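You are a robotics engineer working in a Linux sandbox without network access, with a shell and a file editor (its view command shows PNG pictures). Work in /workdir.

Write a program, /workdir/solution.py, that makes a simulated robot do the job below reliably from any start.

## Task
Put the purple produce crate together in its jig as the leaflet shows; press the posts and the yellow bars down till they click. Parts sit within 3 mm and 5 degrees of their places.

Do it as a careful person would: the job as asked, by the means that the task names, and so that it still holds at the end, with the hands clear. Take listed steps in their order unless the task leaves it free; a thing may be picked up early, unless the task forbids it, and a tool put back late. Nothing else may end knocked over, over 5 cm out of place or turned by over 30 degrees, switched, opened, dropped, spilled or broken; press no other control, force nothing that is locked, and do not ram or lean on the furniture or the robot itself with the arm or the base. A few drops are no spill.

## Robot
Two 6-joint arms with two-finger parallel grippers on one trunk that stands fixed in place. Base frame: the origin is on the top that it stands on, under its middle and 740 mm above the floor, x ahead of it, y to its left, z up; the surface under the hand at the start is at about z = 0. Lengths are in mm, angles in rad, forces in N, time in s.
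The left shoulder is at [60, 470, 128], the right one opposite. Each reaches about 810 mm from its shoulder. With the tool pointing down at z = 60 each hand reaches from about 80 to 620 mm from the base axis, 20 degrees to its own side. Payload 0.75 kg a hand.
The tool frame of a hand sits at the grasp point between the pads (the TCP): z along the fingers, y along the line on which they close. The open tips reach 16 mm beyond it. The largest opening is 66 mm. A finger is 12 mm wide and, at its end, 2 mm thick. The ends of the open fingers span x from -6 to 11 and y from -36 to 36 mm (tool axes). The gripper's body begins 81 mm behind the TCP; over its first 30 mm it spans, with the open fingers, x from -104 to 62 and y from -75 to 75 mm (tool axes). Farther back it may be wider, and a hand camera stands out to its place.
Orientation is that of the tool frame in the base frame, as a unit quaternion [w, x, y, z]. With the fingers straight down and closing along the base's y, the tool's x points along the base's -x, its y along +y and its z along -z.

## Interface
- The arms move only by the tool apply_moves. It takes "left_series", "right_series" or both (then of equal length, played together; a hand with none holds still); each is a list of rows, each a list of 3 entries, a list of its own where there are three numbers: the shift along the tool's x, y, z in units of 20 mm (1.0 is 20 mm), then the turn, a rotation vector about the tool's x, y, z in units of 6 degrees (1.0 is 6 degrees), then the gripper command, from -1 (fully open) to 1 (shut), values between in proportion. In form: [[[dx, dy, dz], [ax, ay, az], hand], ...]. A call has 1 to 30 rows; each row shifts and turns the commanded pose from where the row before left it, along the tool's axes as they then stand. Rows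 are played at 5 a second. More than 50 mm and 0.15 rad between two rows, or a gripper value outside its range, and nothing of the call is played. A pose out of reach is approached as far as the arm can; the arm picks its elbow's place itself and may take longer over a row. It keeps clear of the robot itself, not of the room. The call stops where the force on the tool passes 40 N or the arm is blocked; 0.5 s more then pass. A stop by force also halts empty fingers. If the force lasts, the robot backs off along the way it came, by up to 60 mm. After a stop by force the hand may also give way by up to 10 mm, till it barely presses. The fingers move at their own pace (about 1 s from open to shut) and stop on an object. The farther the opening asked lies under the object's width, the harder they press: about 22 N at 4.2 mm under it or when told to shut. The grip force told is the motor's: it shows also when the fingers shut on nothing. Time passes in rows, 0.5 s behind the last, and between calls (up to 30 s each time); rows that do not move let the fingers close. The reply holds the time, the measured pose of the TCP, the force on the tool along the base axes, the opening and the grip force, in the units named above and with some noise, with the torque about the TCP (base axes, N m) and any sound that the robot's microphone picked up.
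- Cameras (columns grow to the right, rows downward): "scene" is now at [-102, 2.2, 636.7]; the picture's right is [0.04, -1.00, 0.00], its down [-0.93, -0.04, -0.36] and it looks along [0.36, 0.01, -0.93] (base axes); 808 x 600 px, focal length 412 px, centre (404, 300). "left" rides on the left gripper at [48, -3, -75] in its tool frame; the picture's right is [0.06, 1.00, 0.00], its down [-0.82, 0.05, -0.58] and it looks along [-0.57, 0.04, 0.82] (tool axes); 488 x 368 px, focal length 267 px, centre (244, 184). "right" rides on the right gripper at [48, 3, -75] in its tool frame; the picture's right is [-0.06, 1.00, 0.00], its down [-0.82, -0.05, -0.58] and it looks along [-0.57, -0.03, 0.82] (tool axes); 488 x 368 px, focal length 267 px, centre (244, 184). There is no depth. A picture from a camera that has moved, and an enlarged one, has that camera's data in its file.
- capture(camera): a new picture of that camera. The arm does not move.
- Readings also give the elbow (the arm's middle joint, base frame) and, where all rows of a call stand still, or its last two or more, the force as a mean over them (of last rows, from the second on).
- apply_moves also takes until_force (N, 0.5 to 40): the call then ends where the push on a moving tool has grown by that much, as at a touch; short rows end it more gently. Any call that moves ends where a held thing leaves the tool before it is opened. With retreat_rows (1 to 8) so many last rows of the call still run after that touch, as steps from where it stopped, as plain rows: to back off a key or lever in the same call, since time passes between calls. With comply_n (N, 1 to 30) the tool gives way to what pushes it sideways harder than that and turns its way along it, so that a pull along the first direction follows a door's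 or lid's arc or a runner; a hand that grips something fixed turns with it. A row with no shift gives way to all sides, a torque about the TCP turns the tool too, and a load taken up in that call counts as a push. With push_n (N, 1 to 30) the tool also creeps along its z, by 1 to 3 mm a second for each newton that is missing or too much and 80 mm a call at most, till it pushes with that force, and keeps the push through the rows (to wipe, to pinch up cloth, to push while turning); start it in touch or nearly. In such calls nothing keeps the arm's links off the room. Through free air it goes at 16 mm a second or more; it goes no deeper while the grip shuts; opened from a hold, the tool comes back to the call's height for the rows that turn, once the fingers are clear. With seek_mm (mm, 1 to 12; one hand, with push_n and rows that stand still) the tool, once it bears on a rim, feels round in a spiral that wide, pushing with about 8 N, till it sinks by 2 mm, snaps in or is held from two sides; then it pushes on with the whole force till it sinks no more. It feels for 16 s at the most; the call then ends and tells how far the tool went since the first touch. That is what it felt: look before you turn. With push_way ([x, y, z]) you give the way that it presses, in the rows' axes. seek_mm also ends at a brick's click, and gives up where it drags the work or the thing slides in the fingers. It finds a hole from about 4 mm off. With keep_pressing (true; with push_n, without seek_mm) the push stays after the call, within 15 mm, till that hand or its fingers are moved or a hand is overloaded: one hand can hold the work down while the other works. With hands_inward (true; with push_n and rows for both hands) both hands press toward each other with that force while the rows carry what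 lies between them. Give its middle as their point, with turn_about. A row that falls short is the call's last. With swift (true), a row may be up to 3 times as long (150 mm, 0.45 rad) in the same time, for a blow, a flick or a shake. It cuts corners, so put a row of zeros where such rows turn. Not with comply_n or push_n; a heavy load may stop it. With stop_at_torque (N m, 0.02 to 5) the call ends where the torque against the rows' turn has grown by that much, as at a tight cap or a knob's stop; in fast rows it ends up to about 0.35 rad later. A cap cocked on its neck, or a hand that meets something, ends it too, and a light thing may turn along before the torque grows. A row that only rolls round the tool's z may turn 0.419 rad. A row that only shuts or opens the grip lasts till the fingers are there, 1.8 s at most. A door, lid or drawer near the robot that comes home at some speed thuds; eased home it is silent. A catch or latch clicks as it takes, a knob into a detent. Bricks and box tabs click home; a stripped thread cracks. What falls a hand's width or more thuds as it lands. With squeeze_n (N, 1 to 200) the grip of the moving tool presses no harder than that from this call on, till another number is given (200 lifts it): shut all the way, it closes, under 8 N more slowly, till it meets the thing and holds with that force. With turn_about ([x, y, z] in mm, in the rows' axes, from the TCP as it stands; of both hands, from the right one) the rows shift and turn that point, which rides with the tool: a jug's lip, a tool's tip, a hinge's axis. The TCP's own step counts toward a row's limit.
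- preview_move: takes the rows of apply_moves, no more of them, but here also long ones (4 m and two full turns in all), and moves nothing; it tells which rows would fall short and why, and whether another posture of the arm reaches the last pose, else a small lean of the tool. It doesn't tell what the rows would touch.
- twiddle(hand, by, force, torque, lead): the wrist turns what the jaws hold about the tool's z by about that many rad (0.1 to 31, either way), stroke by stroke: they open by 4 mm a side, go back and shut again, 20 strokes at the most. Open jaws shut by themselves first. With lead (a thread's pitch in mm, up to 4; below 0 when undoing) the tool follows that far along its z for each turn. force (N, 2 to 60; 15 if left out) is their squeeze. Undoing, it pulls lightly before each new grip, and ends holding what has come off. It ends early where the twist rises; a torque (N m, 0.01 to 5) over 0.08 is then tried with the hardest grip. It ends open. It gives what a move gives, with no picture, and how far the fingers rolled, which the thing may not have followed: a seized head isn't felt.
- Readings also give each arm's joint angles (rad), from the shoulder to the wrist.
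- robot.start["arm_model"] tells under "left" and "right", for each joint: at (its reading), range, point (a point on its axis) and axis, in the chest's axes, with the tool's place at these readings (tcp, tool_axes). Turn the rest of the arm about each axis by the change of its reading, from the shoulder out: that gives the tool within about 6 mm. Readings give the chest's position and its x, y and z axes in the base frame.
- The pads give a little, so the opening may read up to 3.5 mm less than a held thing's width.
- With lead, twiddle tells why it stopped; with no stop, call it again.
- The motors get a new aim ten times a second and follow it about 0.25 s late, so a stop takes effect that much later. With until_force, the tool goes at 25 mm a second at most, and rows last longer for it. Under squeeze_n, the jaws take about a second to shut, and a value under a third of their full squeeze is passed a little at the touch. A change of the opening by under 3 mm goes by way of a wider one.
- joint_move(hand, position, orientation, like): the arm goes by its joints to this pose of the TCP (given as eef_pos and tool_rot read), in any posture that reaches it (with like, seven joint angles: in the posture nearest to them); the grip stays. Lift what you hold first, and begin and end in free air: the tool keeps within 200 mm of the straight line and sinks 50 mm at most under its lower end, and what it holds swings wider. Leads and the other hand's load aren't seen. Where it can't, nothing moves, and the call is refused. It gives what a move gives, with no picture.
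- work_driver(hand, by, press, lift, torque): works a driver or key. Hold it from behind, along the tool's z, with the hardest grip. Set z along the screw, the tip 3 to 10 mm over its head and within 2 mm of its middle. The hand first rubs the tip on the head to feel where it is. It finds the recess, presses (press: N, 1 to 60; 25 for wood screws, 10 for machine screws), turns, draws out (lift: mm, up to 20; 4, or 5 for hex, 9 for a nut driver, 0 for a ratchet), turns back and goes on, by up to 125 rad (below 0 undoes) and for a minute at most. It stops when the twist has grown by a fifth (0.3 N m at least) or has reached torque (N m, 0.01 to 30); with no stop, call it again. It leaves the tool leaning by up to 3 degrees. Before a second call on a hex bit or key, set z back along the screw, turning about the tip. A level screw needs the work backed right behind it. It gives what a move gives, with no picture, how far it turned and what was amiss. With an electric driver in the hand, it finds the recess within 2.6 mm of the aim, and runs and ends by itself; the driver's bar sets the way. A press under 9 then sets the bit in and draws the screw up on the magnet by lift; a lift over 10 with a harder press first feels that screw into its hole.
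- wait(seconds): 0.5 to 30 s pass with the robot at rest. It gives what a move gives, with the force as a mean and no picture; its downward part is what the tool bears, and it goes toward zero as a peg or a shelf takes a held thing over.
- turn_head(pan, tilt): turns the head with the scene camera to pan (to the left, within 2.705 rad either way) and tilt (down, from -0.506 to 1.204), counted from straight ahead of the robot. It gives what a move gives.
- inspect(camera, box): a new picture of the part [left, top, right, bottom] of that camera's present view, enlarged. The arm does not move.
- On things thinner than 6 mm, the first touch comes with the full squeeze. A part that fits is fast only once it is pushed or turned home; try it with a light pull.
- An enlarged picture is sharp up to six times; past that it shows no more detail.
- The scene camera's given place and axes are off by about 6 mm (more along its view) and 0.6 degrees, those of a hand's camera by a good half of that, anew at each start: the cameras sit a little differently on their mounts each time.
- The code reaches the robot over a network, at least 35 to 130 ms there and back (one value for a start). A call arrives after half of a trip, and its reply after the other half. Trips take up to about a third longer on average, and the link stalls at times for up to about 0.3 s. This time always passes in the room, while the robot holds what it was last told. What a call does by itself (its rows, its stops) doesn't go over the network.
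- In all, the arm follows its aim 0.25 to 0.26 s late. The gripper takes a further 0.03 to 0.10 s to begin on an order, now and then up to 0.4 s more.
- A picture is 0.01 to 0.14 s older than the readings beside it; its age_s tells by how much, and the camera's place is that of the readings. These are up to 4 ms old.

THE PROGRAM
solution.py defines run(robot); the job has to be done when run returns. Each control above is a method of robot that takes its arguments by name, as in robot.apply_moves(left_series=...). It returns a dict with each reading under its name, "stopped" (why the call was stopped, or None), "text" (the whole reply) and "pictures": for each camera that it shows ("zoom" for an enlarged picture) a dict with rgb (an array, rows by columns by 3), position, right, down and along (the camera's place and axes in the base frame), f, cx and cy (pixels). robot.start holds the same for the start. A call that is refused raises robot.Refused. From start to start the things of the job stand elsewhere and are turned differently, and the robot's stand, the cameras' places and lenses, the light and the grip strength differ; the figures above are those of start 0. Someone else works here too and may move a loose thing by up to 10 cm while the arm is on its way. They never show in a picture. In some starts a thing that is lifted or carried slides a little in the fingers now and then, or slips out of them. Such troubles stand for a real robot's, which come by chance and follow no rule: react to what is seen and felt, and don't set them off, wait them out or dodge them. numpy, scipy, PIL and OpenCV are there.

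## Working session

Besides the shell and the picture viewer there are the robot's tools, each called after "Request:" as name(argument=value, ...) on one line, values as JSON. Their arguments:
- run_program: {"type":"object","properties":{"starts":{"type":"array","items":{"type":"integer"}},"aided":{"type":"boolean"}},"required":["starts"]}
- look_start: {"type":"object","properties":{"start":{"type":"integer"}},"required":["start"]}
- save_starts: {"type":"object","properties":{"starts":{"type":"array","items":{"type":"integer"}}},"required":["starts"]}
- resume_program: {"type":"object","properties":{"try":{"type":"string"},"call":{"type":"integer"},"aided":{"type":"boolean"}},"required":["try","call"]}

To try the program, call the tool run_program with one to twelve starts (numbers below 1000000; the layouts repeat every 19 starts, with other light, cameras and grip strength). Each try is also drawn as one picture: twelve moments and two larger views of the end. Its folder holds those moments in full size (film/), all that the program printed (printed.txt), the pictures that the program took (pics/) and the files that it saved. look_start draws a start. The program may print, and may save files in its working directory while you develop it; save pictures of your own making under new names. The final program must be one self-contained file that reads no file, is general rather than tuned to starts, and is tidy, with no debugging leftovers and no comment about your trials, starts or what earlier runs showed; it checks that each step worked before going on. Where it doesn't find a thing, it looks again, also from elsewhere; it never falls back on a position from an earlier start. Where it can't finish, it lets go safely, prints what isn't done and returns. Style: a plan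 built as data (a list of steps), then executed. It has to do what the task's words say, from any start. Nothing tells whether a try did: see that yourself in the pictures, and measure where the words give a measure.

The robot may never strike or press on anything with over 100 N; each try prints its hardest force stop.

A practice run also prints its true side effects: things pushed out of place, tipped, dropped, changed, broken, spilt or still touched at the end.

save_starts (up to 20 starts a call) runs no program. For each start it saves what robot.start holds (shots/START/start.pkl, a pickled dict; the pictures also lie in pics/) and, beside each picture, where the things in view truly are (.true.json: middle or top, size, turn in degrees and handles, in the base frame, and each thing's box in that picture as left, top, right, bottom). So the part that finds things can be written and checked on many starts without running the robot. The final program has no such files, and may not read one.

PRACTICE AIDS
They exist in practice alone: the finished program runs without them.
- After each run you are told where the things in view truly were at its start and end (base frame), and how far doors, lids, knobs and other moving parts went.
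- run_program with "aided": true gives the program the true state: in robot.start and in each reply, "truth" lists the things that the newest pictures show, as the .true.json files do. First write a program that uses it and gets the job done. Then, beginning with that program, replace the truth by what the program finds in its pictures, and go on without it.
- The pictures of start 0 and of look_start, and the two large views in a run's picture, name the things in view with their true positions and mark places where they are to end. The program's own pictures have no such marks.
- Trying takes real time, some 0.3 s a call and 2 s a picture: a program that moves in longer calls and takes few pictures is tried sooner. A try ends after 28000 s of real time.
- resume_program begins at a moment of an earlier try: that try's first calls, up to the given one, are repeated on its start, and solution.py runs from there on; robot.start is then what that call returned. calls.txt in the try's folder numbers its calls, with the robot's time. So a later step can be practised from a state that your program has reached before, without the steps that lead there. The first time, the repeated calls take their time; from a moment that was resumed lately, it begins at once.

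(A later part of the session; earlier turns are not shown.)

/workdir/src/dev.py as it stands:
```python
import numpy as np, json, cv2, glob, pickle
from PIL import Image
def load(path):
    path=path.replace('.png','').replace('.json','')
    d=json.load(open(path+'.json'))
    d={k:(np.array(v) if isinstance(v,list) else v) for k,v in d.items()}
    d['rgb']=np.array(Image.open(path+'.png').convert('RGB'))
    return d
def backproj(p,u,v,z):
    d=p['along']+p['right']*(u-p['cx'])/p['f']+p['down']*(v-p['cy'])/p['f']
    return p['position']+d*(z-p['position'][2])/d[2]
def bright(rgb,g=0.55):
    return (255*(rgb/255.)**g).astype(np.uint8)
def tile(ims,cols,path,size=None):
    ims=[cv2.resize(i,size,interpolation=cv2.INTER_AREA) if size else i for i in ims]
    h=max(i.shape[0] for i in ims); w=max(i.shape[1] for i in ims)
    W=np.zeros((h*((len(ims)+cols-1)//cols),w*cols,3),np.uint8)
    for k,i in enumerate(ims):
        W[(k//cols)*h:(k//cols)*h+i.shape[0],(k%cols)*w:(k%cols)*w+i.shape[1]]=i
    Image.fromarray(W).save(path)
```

View /workdir/tmp/a.png

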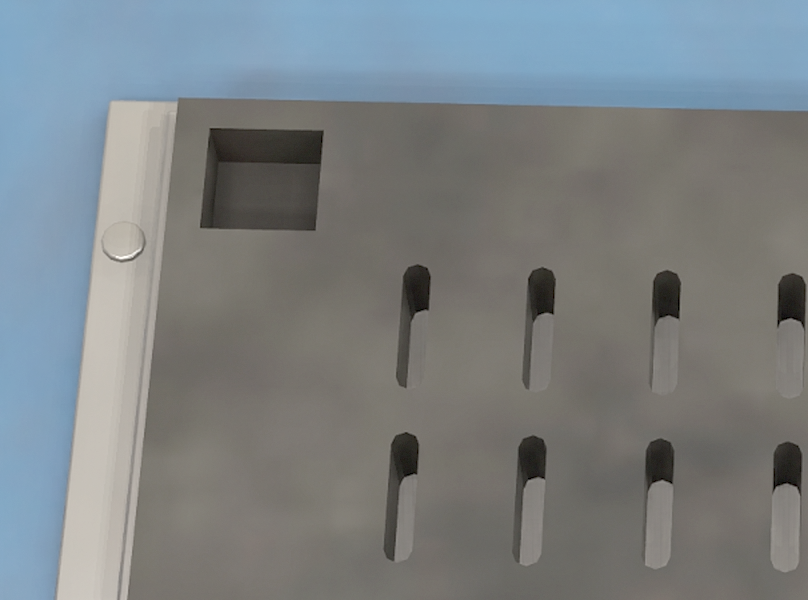

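```bash
cd /workdir; cat > src/a_geom.py <<'EOF'
"""Puts the produce crate together: four posts, four walls, two stacking bars.

Lengths are in mm and poses are 4 x 4 matrices.  The arms are soft and their
readings are off by degrees, so every part is measured in the pictures by
fitting its edges, and the hand is steered until the part is over its place.
"""
import cv2
import numpy as np
from scipy.spatial.transform import Rotation

DEG = np.pi / 180


# ---------------------------------------------------------------- poses

def rot(vector):
    return cv2.Rodrigues(np.asarray(vector, float))[0]


def rotvec(matrix):
    return Rotation.from_matrix(matrix[:3, :3]).as_rotvec()


def pose(position=(0, 0, 0), axes=None):
    out = np.eye(4)
    out[:3, 3] = position
    if axes is not None:
        out[:3, :3] = axes
    return out


def shift(x=0.0, y=0.0, z=0.0):
    return pose((x, y, z))


def turn(x=0.0, y=0.0, z=0.0):
    return pose(axes=rot((x, y, z)))


def inv(a):
    return pose(-a[:3, :3].T @ a[:3, 3], a[:3, :3].T)


def carry(a, points):
    return np.asarray(points, float) @ a[:3, :3].T + a[:3, 3]


def nudge(a, step):
    """The pose after a shift and a turn along its own axes."""
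    return a @ pose(step[:3], rot(step[3:]))


def offset(a, b):
    """The shift and turn, along a's axes, that lead from a to b."""
    d = inv(a) @ b
    return np.r_[d[:3, 3], rotvec(d)]


def yaw_of(a):
    return np.arctan2(a[1, 0] - a[0, 1], a[0, 0] + a[1, 1])


def lean_of(a):
    return np.arccos(np.clip(a[2, 2], -1, 1))


def wrap(angle, period=2 * np.pi):
    return (angle + period / 2) % period - period / 2

EOF
cat > src/c_fit.py <<'EOF'

# ---------------------------------------------------------------- pictures

class View:
    """A picture with its lens; `told` is the camera's pose as the robot reads it."""

    def __init__(self, picture):
        self.rgb = np.asarray(picture["rgb"])
        self.f = float(picture["f"])
        self.centre = np.array([picture["cx"], picture["cy"]], float) - 0.5
        axes = np.column_stack([picture["right"], picture["down"], picture["along"]])
        self.told = pose(picture["position"], Rotation.from_matrix(axes).as_matrix())
        self.size = np.array(self.rgb.shape[1::-1])
        self.tone = cv2.GaussianBlur(np.sqrt(self.rgb.astype(np.float32) + 8) * 16, (0, 0), 0.7)

    def pixels(self, points):
        """Pixels of points that are given in the camera's frame."""
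        return points[..., :2] / np.maximum(points[..., 2:], 1.0) * self.f + self.centre

    def rays(self, pixels):
        flat = (np.asarray(pixels, float) - self.centre) / self.f
        return np.concatenate([flat, np.ones_like(flat[..., :1])], -1)

    def on_level(self, camera, pixels, z):
        """Where the rays of these pixels meet the level z."""
        way = self.rays(pixels) @ camera[:3, :3].T
        return camera[:3, 3] + way * ((z - camera[2, 3]) / way[..., 2:])

    def inside(self, pixels, margin=0):
        return np.all((pixels >= margin) & (pixels <= self.size - 1 - margin), -1)


def sample(image, pixels):
    flat = pixels.reshape(len(pixels), -1, 2).astype(np.float32)
    values = cv2.remap(image, flat, None, cv2.INTER_LINEAR, borderMode=cv2.BORDER_REPLICATE)
    return values.reshape(pixels.shape[:-1] + image.shape[2:])


def blocked(eye, points, boxes, grow=0.0):
    """Which points lie behind one of the boxes (rows of low and high corner)."""
    way = points - eye
    way = np.where(np.abs(way) < 1e-9, 1e-9, way)[:, None]
    a = (boxes[:, 0] - grow - eye) / way
    b = (boxes[:, 1] + grow - eye) / way
    enter, leave = np.minimum(a, b).max(2), np.maximum(a, b).min(2)
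    return np.any((enter < leave) & (enter < 1) & (leave > 0), 1)


class Sight:
    """One shape in one picture.  `camera` and `body` name poses; `cover` lists
    (shape, pose name) of what may stand in front of it."""

    def __init__(self, view, camera, shape, body, cover=(), weight=1.0):
        self.view, self.camera, self.shape, self.body = view, camera, shape, body
        self.cover, self.weight = cover, weight

    def choose(self, poses):
        """Picks the points of the shape's edges that the camera can see."""
        seen = inv(poses[self.camera]) @ poses[self.body]
        eye = inv(seen)[:3, 3]
        scale = self.view.f / max(np.linalg.norm(eye), 60.0)
        points, ways, kinds = self.shape.edge_points(eye, np.clip(11 / scale, 1.5, 8.0))
        local = carry(seen, points)
        keep = self.view.inside(self.view.pixels(local), 5) & (local[:, 2] > 15)
        keep &= np.linalg.norm(np.cross(ways, points - eye), axis=1) > 0.2 * np.linalg.norm(points - eye, axis=1)
        if len(self.shape.boxes):
            keep &= ~blocked(eye, points, self.shape.boxes, -0.15)
        for shape, name in self.cover:
            into = inv(poses[name]) @ poses[self.body]
            keep &= ~blocked(carry(into, eye), carry(into, points), shape.boxes, shape.halo)
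        self.points, self.ways, self.kinds = points[keep], ways[keep], kinds[keep]

    def project(self, poses):
        seen = inv(poses[self.camera]) @ poses[self.body]
        local = carry(seen, self.points)
        at = self.view.pixels(local)
        along = self.view.pixels(carry(seen, self.points + 0.1 * self.ways)) - at
        along /= np.linalg.norm(along, axis=1, keepdims=True) + 1e-12
        return seen, local, at, along, along[:, ::-1] * [1, -1]

    def search(self, poses, reach):
        """Finds the steps in tone across each edge point, within `reach` pixels."""
        self.choose(poses)
        if not len(self.points):
            return
        _, _, at, along, across = self.project(poses)
        steps = np.arange(-int(reach) - 3, int(reach) + 4)
        grid = (at[:, None, None] + across[:, None, None] * steps[:, None, None]
                + along[:, None, None] * np.array([-3.0, -1.5, 0, 1.5, 3.0])[:, None])
        profile = sample(self.view.tone, grid).mean(2)
        slope = (profile[:, 2:] - profile[:, :-2]) / 2
        grey = slope @ np.array([0.3, 0.5, 0.2], np.float32)
        strength = np.sqrt(grey ** 2 + 0.5 * ((slope - grey[..., None]) ** 2).mean(2))
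        strength *= self.kinds[:, None] * grey >= 0
        left, mid, right = strength[:, :-2], strength[:, 1:-1], strength[:, 2:]
        near = cv2.dilate(strength.astype(np.float32), np.ones((1, 7), np.uint8))[:, 1:-1]
        peak = (mid > left) & (mid >= right) & (mid > 0.45 * near)
        where = steps[2:-2] + 0.5 * (left - right) / np.minimum(left - 2 * mid + right, -1e-6) * peak
        self.trust = peak * np.clip((mid - 0.7) / 3.0, 0, 1)
        self.found = where + np.sum(at * across, 1)[:, None]
        self.across = across

    def misses(self, poses, width):
        """How far each point lies from its edge in pixels, and what that is worth."""
        seen, local, at, _, _ = self.project(poses)
        gaps = self.found - np.sum(at * self.across, 1)[:, None]
        worth = self.trust / (1 + (gaps / width) ** 2) ** 2
        best = worth.argmax(1)
        index = np.arange(len(best))
        return seen, local, gaps[index, best], worth[index, best]

    def equations(self, poses, width):
        seen, local, gap, worth = self.misses(poses, width)
        depth = local[:, 2:]
        pull = np.column_stack([self.across, -np.sum(self.across * local[:, :2], 1) / depth[:, 0]]) * self.view.f / depth
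        own = pull @ seen[:3, :3]
        slopes = {self.camera: -np.hstack([pull, np.cross(local, pull)]),
                  self.body: np.hstack([own, np.cross(self.points, own)])}
        return slopes, gap, worth * self.weight / (2 * max(width, 1.0)) ** 2

    def match(self, poses, width=1.5):
        """The share of the visible edges that the picture bears out."""
        self.search(poses, 4)
        return float(self.misses(poses, width)[3].mean()) if len(self.points) else 0.0


def spread(mm, degrees):
    """Inverse variances of a pose that is known to within so much."""
    sigma = np.r_[np.broadcast_to(mm, 3), np.broadcast_to(degrees, 3) * DEG]
    return np.diag(1 / sigma ** 2)


def adjoint(a):
    axes, p = a[:3, :3], a[:3, 3]
    cross = np.array([[0, -p[2], p[1]], [p[2], 0, -p[0]], [-p[1], p[0], 0]])
    return np.block([[axes, cross @ axes], [np.zeros((3, 3)), axes]])


def fit(poses, free, sights, ties=(), reaches=(12, 6, 3)):
    """Moves the free poses until the shapes' edges lie on those of the pictures.

    A tie (a, b, expected, weights) says that pose b, seen from pose a (None for
    the base), is about `expected`.  Returns the poses and their covariance."""
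    poses = dict(poses)
    slot = {name: slice(6 * i, 6 * i + 6) for i, name in enumerate(free)}
    count = 6 * len(free)
    for reach in reaches:
        for sight in sights:
            sight.search(poses, reach)
        for width in (0.7, 0.5, 0.35, 0.3):
            normal, pull = np.eye(count) * 1e-6, np.zeros(count)
            for sight in sights:
                if len(sight.points):
                    slopes, gap, worth = sight.equations(poses, max(width * reach, 0.8))
                    rows = np.zeros((len(gap), count))
                    for name in slopes.keys() & slot.keys():
                        rows[:, slot[name]] = slopes[name]
                    normal += rows.T @ (rows * worth[:, None])
                    pull += rows.T @ (gap * worth)
            for a, b, expected, weights in ties:
                now = poses[b] if a is None else inv(poses[a]) @ poses[b]
                rows = np.zeros((6, count))
                if b in slot:
                    rows[:, slot[b]] = np.eye(6)
                if a in slot:
                    rows[:, slot[a]] = -adjoint(inv(now))
                normal += rows.T @ weights @ rows
                pull += rows.T @ weights @ offset(now, expected)
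            step = np.linalg.solve(normal, pull)
            for name in free:
                poses[name] = nudge(poses[name], step[slot[name]])
    return poses, np.linalg.inv(normal)

EOF
cat > src/b_shapes.py <<'EOF'

# ---------------------------------------------------------------- shapes of the parts

class Shape:
    """Straight edges to look for, and boxes that hide what lies behind them.

    An edge is (from, to) or (from, to, kind); kind 1 says that the picture gets
    darker from its left to its right side, seen along it."""

    def __init__(self, edges=(), boxes=(), halo=1.0):
        self.ends = np.array([e[:2] for e in edges], float).reshape(-1, 2, 3)
        self.kinds = np.array([e[2] if len(e) > 2 else 0 for e in edges], float)
        self.boxes = np.array(boxes, float).reshape(-1, 2, 3)
        self.halo = halo

    def edge_points(self, eye, pitch):
        way = self.ends[:, 1] - self.ends[:, 0]
        length = np.linalg.norm(way, axis=1)
        counts = np.maximum(np.round(length / pitch).astype(int), 1)
        edge = np.repeat(np.arange(len(counts)), counts)
        share = (np.arange(len(edge)) - np.repeat(np.cumsum(counts) - counts, counts) + 1) / (counts[edge] + 1)
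        return self.ends[edge, 0] + way[edge] * share[:, None], (way / length[:, None])[edge], self.kinds[edge]


def ring(corners):
    return [(corners[i - 1], corners[i]) for i in range(len(corners))]


def rectangle(x, y, half_x, half_y, z):
    return ring([(x + a * half_x, y + b * half_y, z) for a, b in ((1, 1), (-1, 1), (-1, -1), (1, -1))])


SOCKETS = [(x, y) for x in (75, -75) for y in (115, -115)]


def floor_shape():
    """Origin in the middle of the top face, the long side along y."""
    edges = rectangle(0, 0, 95, 135, 0)
    for x, y in SOCKETS:
        edges += rectangle(x, y, 12.5, 12.5, 0)
    for x in (-40, 0, 40):
        for y in np.linspace(-80, 80, 7):
            edges += [((x - 12, y + s, 0), (x + 12, y + s, 0)) for s in (-3, 3)]
            edges += [((x + s, y - 1, 0), (x + s, y + 1, 0)) for s in (-14.8, 14.8)]
    return Shape(edges)


FLOOR = floor_shape()
EOF
cat >> src/dev.py <<'EOF'
def draw(view,sights,poses,width=1.5,g=0.6,scale=1):
    im=cv2.resize(bright(view.rgb,g),None,fx=scale,fy=scale,interpolation=cv2.INTER_CUBIC)
    for s in sights:
        if s.view is not view: continue
        s.search(poses,4)
        if not len(s.points): continue
        _,_,at,_,_=s.project(poses); _,_,gap,w=s.misses(poses,width)
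        for a,ww in zip(at,w):
            c=(0,255,0) if ww>0.4 else ((255,255,0) if ww>0.1 else (255,0,0))
            cv2.circle(im,tuple(int(round(((x+.5)*scale-.5)*16)) for x in a),18,c,-1,cv2.LINE_AA,4)
    return im
np.set_printoptions(precision=2,suppress=True,linewidth=170)
def six(T):
    from scipy.spatial.transform import Rotation
    return np.r_[T[:3,3],np.degrees(Rotation.from_matrix(T[:3,:3]).as_rotvec())]
EOF
cat > build.sh <<'EOF'
#!/bin/bash
cd /workdir; cat src/[a-z]_*.py > lib.py
if [ -n "$1" ]; then cat lib.py "$@" > solution.py; fi
EOF
chmod +x build.sh; ./build.sh; cat > tmp/t1.py <<'EOF'
import sys; sys.path[:0]=['/workdir','/workdir/src']
from lib import *; from dev import *
vs=[View(load(f'runs/002_start0/pics/{n}')) for n in ('000_scene','003_zoom','004_zoom')]
P=dict(cam=shift(-4,9,0)@vs[0].told,floor=shift(199,0,24))
S=[Sight(v,'cam',FLOOR,'floor') for v in vs]
P,C=fit(P,['cam'],S[:1],[(None,'cam',vs[0].told,spread(8,1))],(6,4,3))
print(six(inv(vs[0].told)@P['cam']),[s.match(P) for s in S])
P,C=fit(P,['cam'],S,[(None,'cam',vs[0].told,spread(8,1))],(6,4,3))
print(six(inv(vs[0].told)@P['cam']),[s.match(P) for s in S],np.sqrt(np.diag(C)))
for s in S:
    _,_,gap,w=s.misses(P,1.5); print(len(gap),np.sqrt(np.average(gap**2,weights=w)))
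tile([draw(v,S,P) for v in vs[1:]],2,'tmp/a.png')
EOF
python3 tmp/t1.py
```

```text
[-3.21 -1.81 -1.82 -0.33 -0.55  0.46] [0.7501495761011748, 0.6458474032577508, 0.40955780799582336]
[-1.33 -5.36 -3.45 -0.65 -0.7   0.48] [0.751341296090446, 0.8904900250799019, 0.9537295425193376] [1.09 1.11 0.26 0.   0.   0.  ]
332 0.42034221958821866
322 0.24251392839600008
262 0.17694113904099482
```

View /workdir/tmp/a.png

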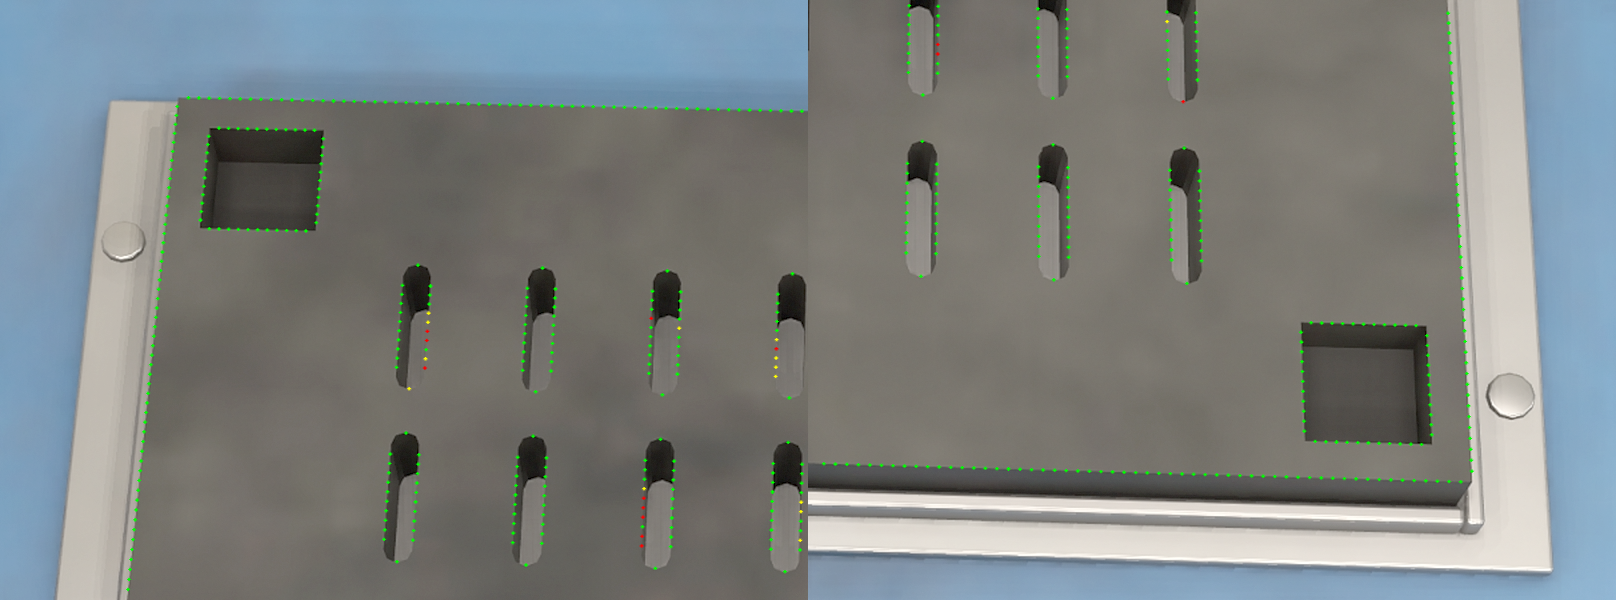

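```bash
cd /workdir; cat > src/d_arm.py <<'EOF'

# ---------------------------------------------------------------- the arms

DOWN = pose(axes=np.diag([-1.0, 1.0, -1.0]))
JOINTS = [0, 1, 3, 4, 5, 6]


class Chain:
    """The joints of one arm, as the robot describes them."""

    def __init__(self, model, chest):
        self.at = np.array(model["at"])[JOINTS]
        self.limits = np.array(model["range"])[JOINTS]
        self.points = carry(chest, np.array(model["point"])[JOINTS])
        axes = np.array(model["axis"])[JOINTS] @ chest[:3, :3].T
        self.axes = axes / np.linalg.norm(axes, axis=1, keepdims=True)
        self.tool = chest @ pose(model["tcp"], Rotation.from_matrix(np.array(model["tool_axes"]).T).as_matrix())

    def forward(self, angles):
        """The tool's pose, and each joint's point and axis."""
        moved, points, axes = np.eye(4), [], []
        for point, axis, change in zip(self.points, self.axes, angles - self.at):
            points.append(moved[:3, :3] @ point + moved[:3, 3])
            axes.append(moved[:3, :3] @ axis)
            spin = rot(axis * change)
            moved = moved @ pose(point - spin @ point, spin)
        return moved @ self.tool, np.array(points), np.array(axes)

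    def jacobian(self, angles):
        """The tool's pose, and its shift and turn (own axes) for each joint."""
        tool, points, axes = self.forward(angles)
        return tool, np.vstack([(np.cross(axes, tool[:3, 3] - points) @ tool[:3, :3]).T, (axes @ tool[:3, :3]).T])

    def solve(self, goal, angles):
        """Joint angles for a pose of the tool, near the given ones, or None."""
        angles = np.array(angles, float)
        for _ in range(40):
            tool, jacobian = self.jacobian(angles)
            miss = offset(tool, goal)
            if np.linalg.norm(miss * [1, 1, 1, 200, 200, 200]) < 0.01:
                return angles
            step = np.linalg.lstsq(jacobian, miss, rcond=None)[0]
            angles += step * min(1.0, 0.4 / np.abs(step).max())
        return None

EOF
cat > tmp/e2.py <<'EOF'
import pickle
def rd(r,h):
    q=r[h+'_tool_rot']; return pose(r[h+'_eef_pos'],Rotation.from_quat([q[1],q[2],q[3],q[0]]).as_matrix())
class A:
    def __init__(s,robot,h):
        s.robot,s.h=robot,h; s.r=robot.start; s.c=rd(s.r,h); s.g=-1
        s.chain=Chain(robot.start['arm_model'][h],pose(robot.start['chest position']))
    @property
    def q(s): return np.array(s.r[s.h+'_joint angles'])[JOINTS]
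    def path(s,poses,**kw):
        rows=[]
        for T in poses:
            d=offset(s.c,T); n=int(max(1,np.ceil(np.linalg.norm(d[:3])/30),np.ceil(np.linalg.norm(d[3:])/0.13)))
            c0=s.c
            for i in range(n):
                c=nudge(c0,d*(i+1)/n); e=offset(s.c,c); s.c=c
                rows.append([list(e[:3]/20),list(e[3:]/6/DEG),s.g])
        for i in range(0,len(rows),30):
            s.r=s.robot.apply_moves(**{s.h+'_series':rows[i:i+30]},**kw)
            if s.r['stopped']: print('STOP',s.r['stopped'])
        return s.r
EOF
cat > tmp/e2b.py <<'EOF'
def run(robot):
    log=[]
    rng=np.random.default_rng(1)
    arms={h:A(robot,h) for h in ('left','right')}
    park={'left':shift(280,400,260)@DOWN,'right':shift(280,-400,260)@DOWN}
    for h in arms: arms[h].path([park[h]])
    for b in ([320,200,420,275],[420,260,520,335]): robot.inspect(camera='scene',box=b)
    for h,sg in (('right',-1),('left',1)):
        a=arms[h]
        for k,(x,y,z,yaw) in enumerate([(130,115,200,0),(130,115,130,0),(270,115,130,0),(270,115,130,90),(130,115,130,90),(200,115,200,45),(200,0,200,90),(130,0,200,90),(260,0,200,90),(200,0,130,0),(130,0,130,0),(130,-30,200,0),(200,0,200,-90),(250,100,200,-90),(200,200,200,90),(200,250,250,90),(150,200,200,45)]):
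            T=shift(x,sg*y,z)@turn(z=-sg*yaw*DEG)@turn(*(rng.normal(0,4*DEG,3)))@DOWN
            up=a.c.copy(); up[2,3]=max(up[2,3],200); T2=T.copy(); T2[2,3]=max(z,200)
            a.path([up,T2,T])
            r=robot.capture(camera=h)
            log.append(dict(h=h,c=a.c,r={k:v for k,v in r.items() if k!='text'}))
            if k==1:
                q0=a.chain.solve(a.c,a.q)
                for j in range(6):
                    for s in (1,-1):
                        q=q0.copy(); q[j]+=s*0.06
                        a.path([a.chain.forward(q)[0]]*3+[a.chain.forward(q0+(q-q0)*w)[0] for w in (.6,.3,0,0)])
                        r=robot.capture(camera=h)
                        log.append(dict(h=h,c=a.c,j=j,s=s,r={k:v for k,v in r.items() if k!='text'}))
        a.path([park[h]])
    pickle.dump((robot.start,log),open('log.pkl','wb'))
EOF
./build.sh tmp/e2.py tmp/e2b.py
```

```text
(no output)
```

Request:
run_program(starts=[0,4])

```text
start 0: the program ran to its end; ended at 135 s after 122 calls; force stops 1, the hardest at 51 N; side effects: none; picture: runs/004_start0/film.png
truly, at the start (base frame, mm): long crate wall middle [215.0, 388.0, 55.0], turned 13.0 degrees; long crate wall middle [224.0, 345.0, 55.0], turned 13.0 degrees; short crate wall middle [234.0, 302.0, 55.0], turned 13.0 degrees; short crate wall middle [243.0, 259.0, 55.0], turned 13.0 degrees; corner post middle [258.0, -189.0, 67.0], turned -76.0 degrees; corner post middle [319.0, -175.0, 67.0], turned -76.0 degrees; corner post middle [273.0, -250.0, 67.0], turned -76.0 degrees; corner post middle [333.0, -235.0, 67.0], turned -76.0 degrees; stacking bar middle [22.0, -153.0, 10.0], turned -15.0 degrees; stacking bar middle [122.0, -308.0, 10.0], turned 13.0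 degrees; leaflet middle [507.0, 56.0, 133.0], turned -86.0 degrees; wall stand middle [229.0, 326.0, 15.0], turned -77.0 degrees; post block middle [296.0, -212.0, 10.0], turned -76.0 degrees; crate floor middle [199.0, 0.0, 14.0], turned -90.0 degrees
truly, at the end (base frame, mm): long crate wall middle [215.0, 388.0, 55.0], turned 13.0 degrees; long crate wall middle [224.0, 345.0, 55.0], turned 13.0 degrees; short crate wall middle [234.0, 302.0, 55.0], turned 13.0 degrees; short crate wall middle [243.0, 259.0, 55.0], turned 13.0 degrees; corner post middle [258.0, -189.0, 67.0], turned -76.0 degrees; corner post middle [319.0, -175.0, 67.0], turned -76.0 degrees; corner post middle [273.0, -250.0, 67.0], turned -76.0 degrees; corner post middle [333.0, -235.0, 67.0], turned -76.0 degrees; stacking bar middle [22.0, -153.0, 10.0], turned -15.0 degrees; stacking bar middle [122.0, -308.0, 10.0], turned 13.0 degrees; post block middle [296.0, -212.0, 10.0], turned -76.0 degrees; crate floor middle [199.0, 0.0, 14.0], turned -90.0 degrees; wall stand middle [229.0, 326.0, 15.0], turned -77.0 degrees; leaflet middle [507.0, 56.0, 133.0], turned -86.0 degrees
STOP stopped in row 7 (left hand): the force on the tool passed its limit at 51 N (the readings are from after the stop) (hand on the other arm); the commanded pose is now the measured one

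start 4: the program ran to its end; ended at 140 s after 122 calls; force stops 1, the hardest at 51 N; side effects: none; picture: runs/004_start4/film.png
truly, at the start (base frame, mm): long crate wall middle [260.0, 370.0, 55.0], turned 2.0 degrees; long crate wall middle [262.0, 326.0, 55.0], turned 2.0 degrees; short crate wall middle [264.0, 282.0, 55.0], turned 2.0 degrees; short crate wall middle [266.0, 238.0, 55.0], turned 2.0 degrees; corner post middle [177.0, -264.0, 67.0], turned -87.0 degrees; corner post middle [239.0, -261.0, 67.0], turned -87.0 degrees; corner post middle [180.0, -326.0, 67.0], turned -87.0 degrees; corner post middle [242.0, -323.0, 67.0], turned -87.0 degrees; stacking bar middle [47.0, -280.0, 10.0], turned 2.0 degrees; stacking bar middle [115.0, -257.0, 10.0], turned 8.0 degrees; leaflet middle [497.0, 18.0, 133.0], turned -87.0 degrees; crate floor middle [199.0, 0.0, 14.0], turned -90.0 degrees; post block middle [209.0, -293.0, 10.0], turned -87.0 degrees; wall stand middle [263.0, 307.0, 15.0], turned -88.0 degrees
truly, at the end (base frame, mm): long crate wall middle [260.0, 370.0, 55.0], turned 2.0 degrees; long crate wall middle [262.0, 326.0, 55.0], turned 2.0 degrees; short crate wall middle [264.0, 282.0, 55.0], turned 2.0 degrees; short crate wall middle [266.0, 238.0, 55.0], turned 2.0 degrees; corner post middle [177.0, -264.0, 67.0], turned -87.0 degrees; corner post middle [239.0, -261.0, 67.0], turned -87.0 degrees; corner post middle [180.0, -326.0, 67.0], turned -87.0 degrees; corner post middle [242.0, -323.0, 67.0], turned -87.0 degrees; stacking bar middle [47.0, -280.0, 10.0], turned 2.0 degrees; stacking bar middle [115.0, -257.0, 10.0], turned 8.0 degrees; crate floor middle [199.0, 0.0, 14.0],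 turned -90.0 degrees; wall stand middle [263.0, 307.0, 15.0], turned -88.0 degrees; post block middle [209.0, -293.0, 10.0], turned -87.0 degrees; leaflet middle [497.0, 18.0, 133.0], turned -87.0 degrees
STOP stopped in row 8 (left hand): the force on the tool passed its limit at 51 N (the readings are from after the stop) (hand on the other arm); the commanded pose is now the measured one
```

```bash
cd /workdir; ls runs
```

```text
002_start0
003_start0
004_start0
004_start4
```

```bash
cd /workdir; cat > tmp/t2.py <<'EOF'
import sys; sys.path[:0]=['/workdir','/workdir/src']
from lib import *; from dev import *
st,log=pickle.load(open('runs/004_start0/log.pkl','rb'))
for i,e in enumerate(log):
    if 'j' in e: continue
    h=e['h']; r=e['r']; q=r[h+'_tool_rot']; T=pose(r[h+'_eef_pos'],Rotation.from_quat([q[1],q[2],q[3],q[0]]).as_matrix())
    ch=Chain(st['arm_model'][h],pose(st['chest position'])); qq=np.array(r[h+'_joint angles'])[JOINTS]
    print(i,h,r['time'],six(e['c']@DOWN).round(),(six(T@DOWN)-six(e['c']@DOWN)).round(1),six(inv(T)@ch.forward(qq)[0]).round(1)[:3],qq)
EOF
python3 tmp/t2.py | tail -20
```

```text
Traceback (most recent call last):
  File "/workdir/tmp/t2.py", line 6, in <module>
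    h=e['h']; r=e['r']; q=r[h+'_tool_rot']; T=pose(r[h+'_eef_pos'],Rotation.from_quat([q[1],q[2],q[3],q[0]]).as_matrix())
                          ~^^^^^^^^^^^^^^^
KeyError: 'right_tool_rot'
```

View /workdir/runs/004_start0/film.png

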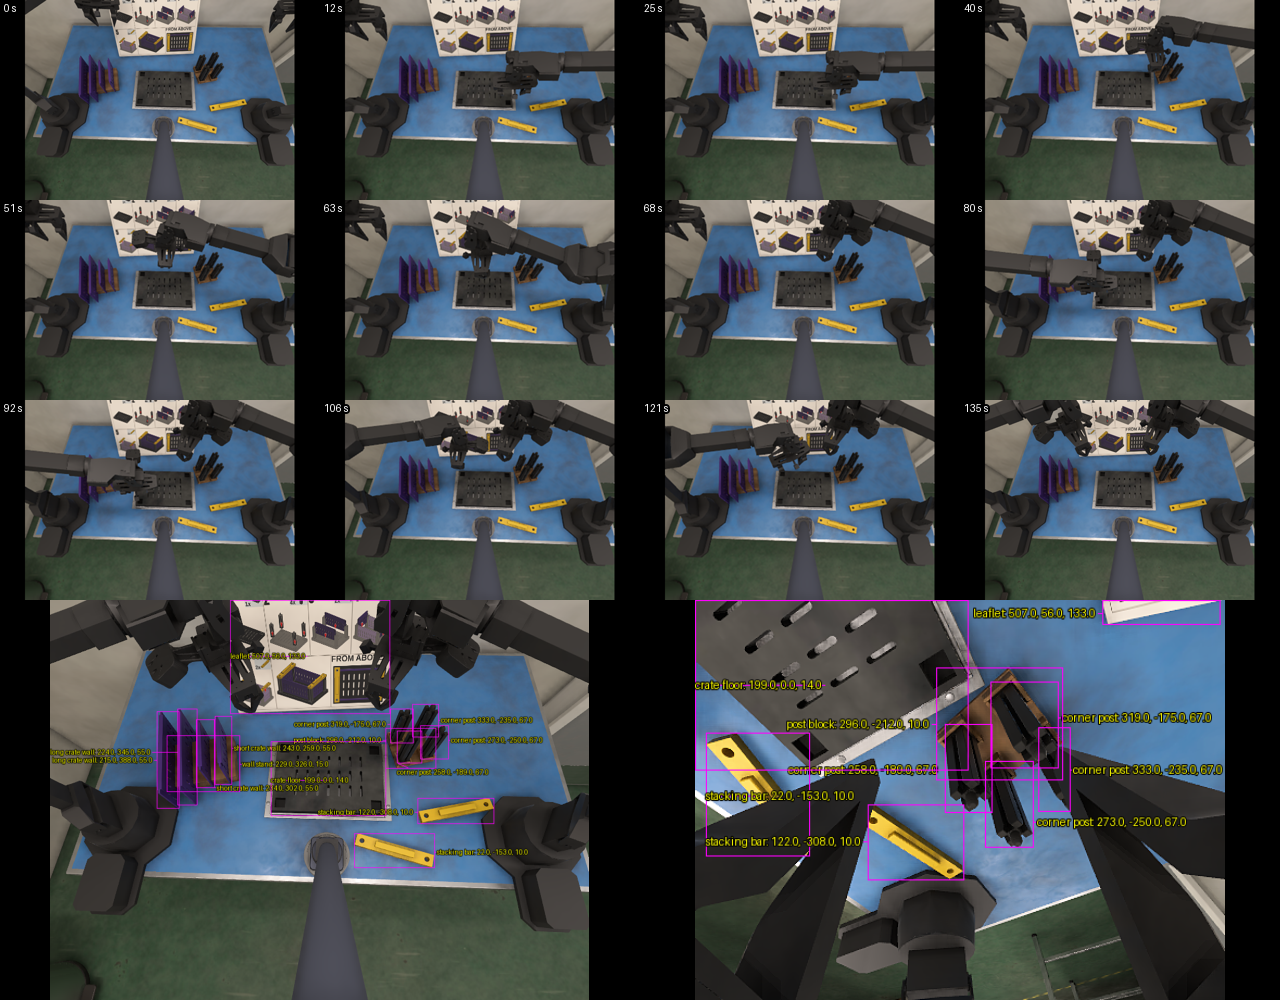

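```bash
cd /workdir; cat > tmp/t2.py <<'EOF'
import sys; sys.path[:0]=['/workdir','/workdir/src']
from lib import *; from dev import *
st,log=pickle.load(open('runs/004_start0/log.pkl','rb'))
def rd(r,h):
    q=r[h+'_tool_rot']; return pose(r[h+'_eef_pos'],Rotation.from_quat([q[1],q[2],q[3],q[0]]).as_matrix())
M={h:inv(rd(st,h))@View(st['pictures'][h]).told for h in ('left','right')}
print(M, log[0]['r'].keys())
for i,e in enumerate(log):
    if 'j' in e or e['h']=='left': continue
    h=e['h']; T=View(e['r']['pictures'][h]).told@inv(M[h])
    print(i,h,six(e['c']@DOWN).round(),(six(T@DOWN)-six(e['c']@DOWN)).round(1))
EOF
python3 tmp/t2.py
```

```text
{'left': array([[  0.06,  -0.82,  -0.57,  48.98],
       [  1.  ,   0.05,   0.04,  -3.5 ],
       [ -0.  ,  -0.57,   0.82, -74.28],
       [  0.  ,   0.  ,   0.  ,   1.  ]]), 'right': array([[ -0.06,  -0.82,  -0.57,  47.49],
       [  1.  ,  -0.05,  -0.03,   3.76],
       [ -0.  ,  -0.57,   0.82, -73.77],
       [  0.  ,   0.  ,   0.  ,   1.  ]])} dict_keys(['stopped', 'taken', 'pictures'])
0 right [ 130. -115.  200.    1.    3.    1.] [-1.3 -4.8 -9.  -1.3 -1.   0.3]
1 right [ 130. -115.  130.   -5.    4.    2.] [-0.4 -2.4 -1.  -0.4 -0.7 -0.5]
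14 right [ 270. -115.  130.   -2.    2.    1.] [ 2.4  2.2 -1.8 -0.5 -0.8 -0.1]
15 right [ 270. -115.  130.    1.    1.   92.] [ 1.  -1.2 -1.1 -1.  -0.2 -0.3]
16 right [ 130. -115.  130.   -2.   -3.   88.] [ 3.3 -1.6  0.5 -1.  -0.3  0.2]
17 right [ 200. -115.  200.    2.    1.   44.] [-1.1 -2.8 -5.4 -1.4  0.   0.4]
18 right [200.  -0. 200.  -2.  -3.  90.] [ 1.2 -2.8 -7.1 -1.4  0.6 -0.3]
19 right [130.  -0. 200.  -5.   3.  94.] [ 2.2 -2.1 -6.5 -1.6  0.1  0.2]
20 right [260.  -0. 200.  -3. -14.  89.] [  2.1   0.7 -16.4  -1.7   1.3  -0.2]
21 right [200.   0. 130.  -2.   1.   1.] [ 2.3 -2.1 -9.5 -1.2 -0.9 -0.2]
22 right [130.   0. 130.   8.  -4.  -2.] [-0.6 -2.5 -5.8 -1.  -0.8  0.4]
23 right [130.  30. 200.   8.   3.   3.] [ 0.4 -4.5 -8.8 -1.4 -0.8 -0.1]
24 right [200.  -0. 200.  -7.  -4. -89.] [-0.4 -0.2 -6.4 -0.5 -1.6  0.3]
25 right [ 250. -100.  200.   -4.   -4.  -93.] [  0.6   4.5 -10.4  -1.3  -1.3  -0.3]
26 right [ 200. -200.  200.    3.   -3.   90.] [  46.8   93.1   -9.2   -7.6   -2.2 -200.6]
27 right [ 200. -250.  250.    0.    0.   88.] [  55.6  161.2  -31.1   -2.9   -4.4 -199.8]
28 right [ 150. -200.  200.    1.    4.   46.] [ 107.   112.3   19.    -3.2   -7.9 -158.2]
```

```bash
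cd /workdir; cat >> src/c_fit.py <<'EOF'

def edge_maps(view, blur):
    """For each of eight directions, how near each pixel is to an edge across it."""
    dx, dy = (cv2.Sobel(view.tone, cv2.CV_32F, a, 1 - a, scale=0.125) for a in (1, 0))
    maps = []
    for angle in np.arange(8) * np.pi / 8:
        c, s = np.float32(np.cos(angle)), np.float32(np.sin(angle))
        across, along = np.abs(dx * c + dy * s).max(2), np.abs(dy * c - dx * s).max(2)
        edge = np.clip((across - 1.5 * along - 0.7) / 4, 0, 1)
        wide = cv2.dilate(edge, np.ones((int(blur) | 1,) * 2, np.uint8))
        maps.append(cv2.GaussianBlur(wide, (0, 0), blur / 2) - 0.6 * cv2.GaussianBlur(wide, (0, 0), 3 * blur))
    return np.array(maps)


def hunt(sights, poses, name, trials, blur=3.0, keep=4):
    """The best few of many trial values of one pose, judged by the edges."""
    trials = np.array(trials)
    scores = np.zeros(len(trials))
    for sight in sights:
        sight.choose(poses)
        if not len(sight.points):
            continue
        maps = edge_maps(sight.view, blur)
        thin = slice(None, None, 1 + len(sight.points) // 250)
        points, ways = sight.points[thin], sight.ways[thin]
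        if name == sight.camera:
            seen = np.linalg.inv(trials) @ poses[sight.body]
        else:
            seen = inv(poses[sight.camera]) @ trials
        for part in np.array_split(np.arange(len(trials)), 1 + len(trials) // 1000):
            axes = seen[part, :3, :3].transpose(0, 2, 1)
            local = points @ axes + seen[part, None, :3, 3]
            at = sight.view.pixels(local)
            along = sight.view.pixels(local + 0.1 * ways @ axes) - at
            bins = np.round(np.arctan2(along[..., 0], -along[..., 1]) * 8 / np.pi).astype(int) % 8
            x, y = np.clip(np.round(at), 0, sight.view.size - 1).astype(int).transpose(2, 0, 1)
            scores[part] += (maps[bins, y, x] * sight.view.inside(at)).sum(1) * thin.step
    best = []
    for index in np.argsort(-scores)[:300]:
        if all(np.linalg.norm(offset(b, trials[index]) * [1, 1, 1, 200, 200, 200]) > 7 for b in best):
            best.append(trials[index])
            if len(best) == keep:
                break
    return best


def around(centre, *spans):
    """Poses on a grid about a pose; each span is (axis 0 to 5, half width, step)."""
    grids = np.meshgrid(*[np.arange(-round(w / s), round(w / s) + 1) * s for _, w, s in spans])
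    steps = np.zeros((grids[0].size, 6))
    for (axis, _, _), grid in zip(spans, grids):
        steps[:, axis] = grid.ravel()
    moves = np.tile(np.eye(4), (len(steps), 1, 1))
    moves[:, :3, :3] = Rotation.from_rotvec(steps[:, 3:]).as_matrix()
    moves[:, :3, 3] = steps[:, :3]
    return centre @ moves

EOF
./build.sh; cat > tmp/t3.py <<'EOF'
import sys,time; sys.path[:0]=['/workdir','/workdir/src']
from lib import *; from dev import *
def rd(r,h):
    q=r[h+'_tool_rot']; return pose(r[h+'_eef_pos'],Rotation.from_quat([q[1],q[2],q[3],q[0]]).as_matrix())
for run in sys.argv[1:]:
  st,log=pickle.load(open(f'runs/{run}/log.pkl','rb'))
  M={h:inv(rd(st,h))@View(st['pictures'][h]).told for h in ('left','right')}
  ims=[];out=[]
  for i,e in enumerate(log):
    h=e['h']; v=View(e['r']['pictures'][h]); T=v.told@inv(M[h])
    P=dict(cam=v.told,floor=shift(199,0,24)); S=[Sight(v,'cam',FLOOR,'floor')]
    t=time.time()
    tr=around(T@shift(z=-200),(3,8*DEG,.6*DEG),(4,8*DEG,.6*DEG),(5,6*DEG,1.5*DEG))@shift(z=200)@M[h]
    res=[]
    for c in hunt(S,P,'cam',tr,5):
        Q,C=fit(dict(P,cam=c),['cam'],S,[(None,'cam',c,spread(8,3))],(10,6,4,3))
        m=S[0].match(Q); res.append((m*len(S[0].points),m,Q,C))
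    res.sort(key=lambda a:-a[0]); _,m,Q,C=res[0]
    Tt=Q['cam']@inv(M[h])
    out.append(dict(h=h,read=T,true=Tt,m=m,n=res[0][0],C=C,c=e['c'],j=e.get('j'),s=e.get('s')))
    print(i,h[0],e.get('j','-'),e.get('s','-'),six(T@DOWN).round()[[0,1,2,5]],np.r_[Tt[:3,3]-T[:3,3],rotvec(Tt@inv(T))/DEG].round(1),round(m,2),[int(a[0]) for a in res[:2]],np.sqrt(np.diag(C))[:3].round(1))
    if i in (0,1,14,15,18,24): ims.append(draw(v,S,Q))
  tile(ims,3,'tmp/a.png'); pickle.dump(out,open(f'tmp/cal_{run}.pkl','wb'))
EOF
time python3 tmp/t3.py 004_start0
```

```text
0 r - - [ 129. -120.  191.    2.] [-1.7  1.   1.   1.  -1.4  0.7] 0.6 [178, 178] [1.6 2.6 1. ]
1 r - - [ 130. -117.  129.    1.] [-1.1  1.6  3.8  0.5 -0.9  1. ] 0.56 [128, 118] [1.5 1.4 0.8]
2 r 0 1 [ 130. -117.  125.    2.] [-1.1  2.   3.7  0.4 -0.8  1. ] 0.55 [124, 123] [1.5 1.4 0.8]
3 r 0 -1 [ 132. -118.  124.    2.] [-1.2  1.9  3.8  0.4 -0.9  1. ] 0.56 [125, 115] [1.4 1.4 0.8]
4 r 1 1 [ 132. -120.  119.    2.] [ 2.1  2.4  4.2  0.3 -0.1  1. ] 0.5 [106, 106] [1.7 1.6 0.9]
5 r 1 -1 [ 131. -118.  126.    2.] [-1.3  1.8  3.7  0.4 -0.8  1. ] 0.56 [127, 118] [1.5 1.4 0.8]
6 r 2 1 [ 131. -120.  123.    2.] [ 2.4  2.5  4.1  0.3 -0.   0.9] 0.52 [114, 114] [1.6 1.5 0.8]
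7 r 2 -1 [ 132. -115.  129.    2.] [-1.2  1.8  3.9  0.4 -0.8  1. ] 0.57 [132, 132] [1.5 1.5 0.8]
8 r 3 1 [ 131. -117.  125.    2.] [-1.   2.   3.6  0.4 -0.8  1. ] 0.56 [126, 125] [1.4 1.4 0.8]
9 r 3 -1 [ 132. -118.  125.    2.] [-0.9  1.6  3.3  0.6 -0.9  1.2] 0.56 [126, 117] [1.5 1.4 0.8]
10 r 4 1 [ 131. -119.  125.    2.] [-0.9  2.   3.7  0.4 -0.8  1. ] 0.55 [122, 119] [1.5 1.4 0.8]
11 r 4 -1 [ 132. -116.  125.    2.] [ 2.5  1.5  3.6  0.6 -0.1  1.1] 0.52 [117, 117] [1.5 1.5 0.8]
12 r 5 1 [ 132. -117.  125.    1.] [ 2.3  2.2  4.   0.3 -0.   0.9] 0.52 [115, 115] [1.5 1.5 0.8]
13 r 5 -1 [ 132. -117.  125.    2.] [-1.2  1.5  3.3  0.6 -0.9  1.1] 0.56 [126, 118] [1.4 1.4 0.8]
14 r - - [ 272. -113.  128.    1.] [-3.   1.1  3.3 -0.3 -0.5  0.9] 0.92 [67, 52] [2.9 4.  2.3]
15 r - - [ 271. -116.  129.   92.] [ 2.6 -3.4  3.5 -0.2 -2.   1. ] 0.74 [233, 233] [1.3 0.9 0.7]
16 r - - [ 133. -117.  131.   88.] [ 1.3 -2.5  3.5  0.5 -1.9  1.2] 0.8 [267, 265] [1.2 0.8 0.6]
17 r - - [ 199. -118.  195.   44.] [-2.8 -2.3  3.7  0.  -2.   0.7] 0.71 [219, 218] [1.8 1.9 0.9]
18 r - - [201.  -3. 193.  90.] [ 1.2 -1.9  3.5  0.3 -2.   0.5] 0.87 [185, 185] [2.7 1.9 0.6]
19 r - - [132.  -2. 194.  94.] [ 2.4 -1.3  3.5  0.6 -1.7  0.5] 0.75 [180, 180] [2.5 2.4 0.9]
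20 r - - [262.   1. 184.  89.] [ 1.1 -2.5  3.8  0.2 -1.9  0.9] 0.76 [135, 135] [2.4 2.9 1.2]
21 r - - [202.  -2. 120.   1.] [-6.9  2.3  2.8  0.3 -1.9  0.8] 0.73 [178, 178] [0.7 1.1 0.5]
22 r - - [129.  -3. 124.  -1.] [-5.6  2.4  3.1  0.5 -1.3  1. ] 0.59 [191, 185] [1.2 0.9 0.4]
23 r - - [130.  26. 191.   3.] [-1.4  1.4  2.9  0.7 -0.8  0.6] 0.64 [211, 211] [1.7 1.7 0.5]
24 r - - [200.  -0. 194. -89.] [-1.7 12.   1.7  0.4 -1.8  0.2] 0.87 [183, 183] [2.6 1.9 0.6]
25 r - - [251. -96. 190. -93.] [-0.9  8.9  2.4  0.6 -2.   0.7] 0.91 [92, 91] [3.7 3.8 2.1]
26 r - - [ 247. -107.  191. -111.] [ 1.2  9.4  2.6  0.5 -2.1  0.6] 0.92 [104, 103] [3.5 3.5 1.8]
27 r - - [ 256.  -89.  219. -112.] [ 0.8 10.2  2.6  0.2 -2.1  0.4] 0.87 [128, 126] [3.5 3.5 1.8]
28 r - - [ 257.  -88.  219. -112.] [ 0.4  9.9  2.7  0.2 -2.2  0.4] 0.85 [128, 127] [3.5 3.5 1.8]
29 l - - [128. 119. 196.  -2.] [ 5.6 -3.1  2.4 -0.1 -4.4  2.6] 0.63 [181, 181] [1.5 2.5 1. ]
30 l - - [131. 113. 130.   3.] [ 1.3 -6.1  5.  -0.8 -4.9  1.6] 0.73 [153, 153] [1.3 1.3 0.7]
31 l 0 1 [131. 115. 129.   4.] [ 1.1 -6.4  4.9 -0.8 -4.9  1.6] 0.71 [148, 148] [1.3 1.3 0.7]
32 l 0 -1 [133. 115. 129.   4.] [ 1.4 -6.3  4.8 -0.8 -4.9  1.6] 0.74 [151, 151] [1.2 1.3 0.7]
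33 l 1 1 [132. 116. 123.   4.] [ 1.2 -6.2  4.5 -0.8 -5.   1.6] 0.68 [135, 134] [1.4 1.3 0.8]
34 l 1 -1 [132. 116. 131.   4.] [ 1.1 -6.5  4.9 -0.8 -4.9  1.6] 0.73 [151, 150] [1.3 1.3 0.8]
35 l 2 1 [131. 119. 127.   4.] [ 1.5 -6.2  4.6 -0.8 -4.9  1.6] 0.69 [137, 137] [1.3 1.3 0.8]
36 l 2 -1 [132. 114. 130.   4.] [ 1.2 -6.4  4.9 -0.7 -4.8  1.6] 0.73 [153, 153] [1.3 1.3 0.7]
37 l 3 1 [131. 115. 129.   4.] [ 1.3 -6.4  4.7 -0.8 -4.9  1.6] 0.72 [149, 149] [1.3 1.3 0.7]
38 l 3 -1 [132. 116. 128.   4.] [ 1.4 -6.3  4.7 -0.8 -4.9  1.6] 0.73 [149, 149] [1.3 1.3 0.7]
39 l 4 1 [131. 115. 128.   4.] [ 1.4 -6.1  4.6 -0.8 -4.9  1.6] 0.72 [148, 148] [1.3 1.3 0.7]
40 l 4 -1 [132. 114. 128.   4.] [ 1.3 -6.4  4.8 -0.8 -4.9  1.6] 0.72 [151, 151] [1.3 1.3 0.7]
41 l 5 1 [132. 115. 128.   4.] [ 1.1 -6.4  4.7 -0.8 -4.9  1.6] 0.72 [150, 150] [1.3 1.3 0.7]
42 l 5 -1 [132. 116. 128.   4.] [ 1.2 -6.4  4.8 -0.8 -4.9  1.6] 0.72 [147, 147] [1.3 1.3 0.8]
43 l - - [273. 111. 136.  -1.] [ 7.8 -1.  -3.  -0.2 -1.6  1.5] 0.82 [35, 29] [5.9 6.1 3.8]
44 l - - [271. 112. 134. -94.] [ 5.4 -1.8  3.4  1.1 -4.9  2.1] 0.64 [193, 193] [1.4 1.1 0.9]
45 l - - [132. 113. 134. -92.] [ 5.8 -2.5  2.5  0.1 -5.   1.8] 0.77 [257, 246] [1.3 0.8 0.6]
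46 l - - [198. 115. 197. -52.] [ 6.6 -1.6  4.6  0.7 -4.8  2.8] 0.6 [182, 181] [2.7 2.1 1.1]
47 l - - [242.  62. 203. -70.] [ 4.9 -2.6  4.   0.4 -5.3  3.4] 0.67 [187, 186] [2.6 1.7 1.2]
48 l - - [209.  51. 195. -62.] [ 5.6 -2.4  3.7  0.6 -5.   3.4] 0.73 [207, 206] [2.5 1.8 0.8]
49 l - - [295.  86. 201. -74.] [ 6.5 -0.8  2.   0.4 -4.4  3.1] 0.61 [134, 112] [3.1 2.6 2. ]
50 l - - [243.  66. 142.  25.] [ 2.  -5.2  4.7  0.2 -4.1  2.3] 0.9 [73, 73] [3.5 3.1 1.7]
51 l - - [178.  42. 142.  17.] [-0.3 -7.2  5.7 -0.8 -4.9  2.3] 0.87 [174, 174] [1.1 1.2 0.6]
52 l - - [188.  18. 206.  20.] [ 1.2 -5.9  3.5  0.3 -4.7  3.9] 0.89 [208, 208] [1.6 2.2 0.9]
53 l - - [237.  62. 202. 105.] [ 3.9 -7.5  3.9  0.3 -4.6  3.3] 0.74 [134, 133] [3.1 3.4 1.2]
54 l - - [259. 174. 207. 106.] [ 9.  -1.3 -3.6  0.2 -3.1  2.8] 0.87 [46, 32] [5.5 5.7 4.8]
55 l - - [254. 182. 206. 117.] [ 8.6 -2.  -7.1  0.2 -2.8  2.8] 0.82 [48, 48] [5.3 4.9 4.6]
56 l - - [263. 174. 223. 117.] [10.1 -0.8 -4.9  0.3 -3.1  3.1] 0.83 [63, 63] [5.1 4.9 4.2]
57 l - - [263. 174. 224. 118.] [10.2 -0.9 -5.   0.4 -3.   3.1] 0.83 [63, 63] [5.1 4.9 4.2]
real	0m20.305s
user	0m19.677s
sys	0m0.772s
```

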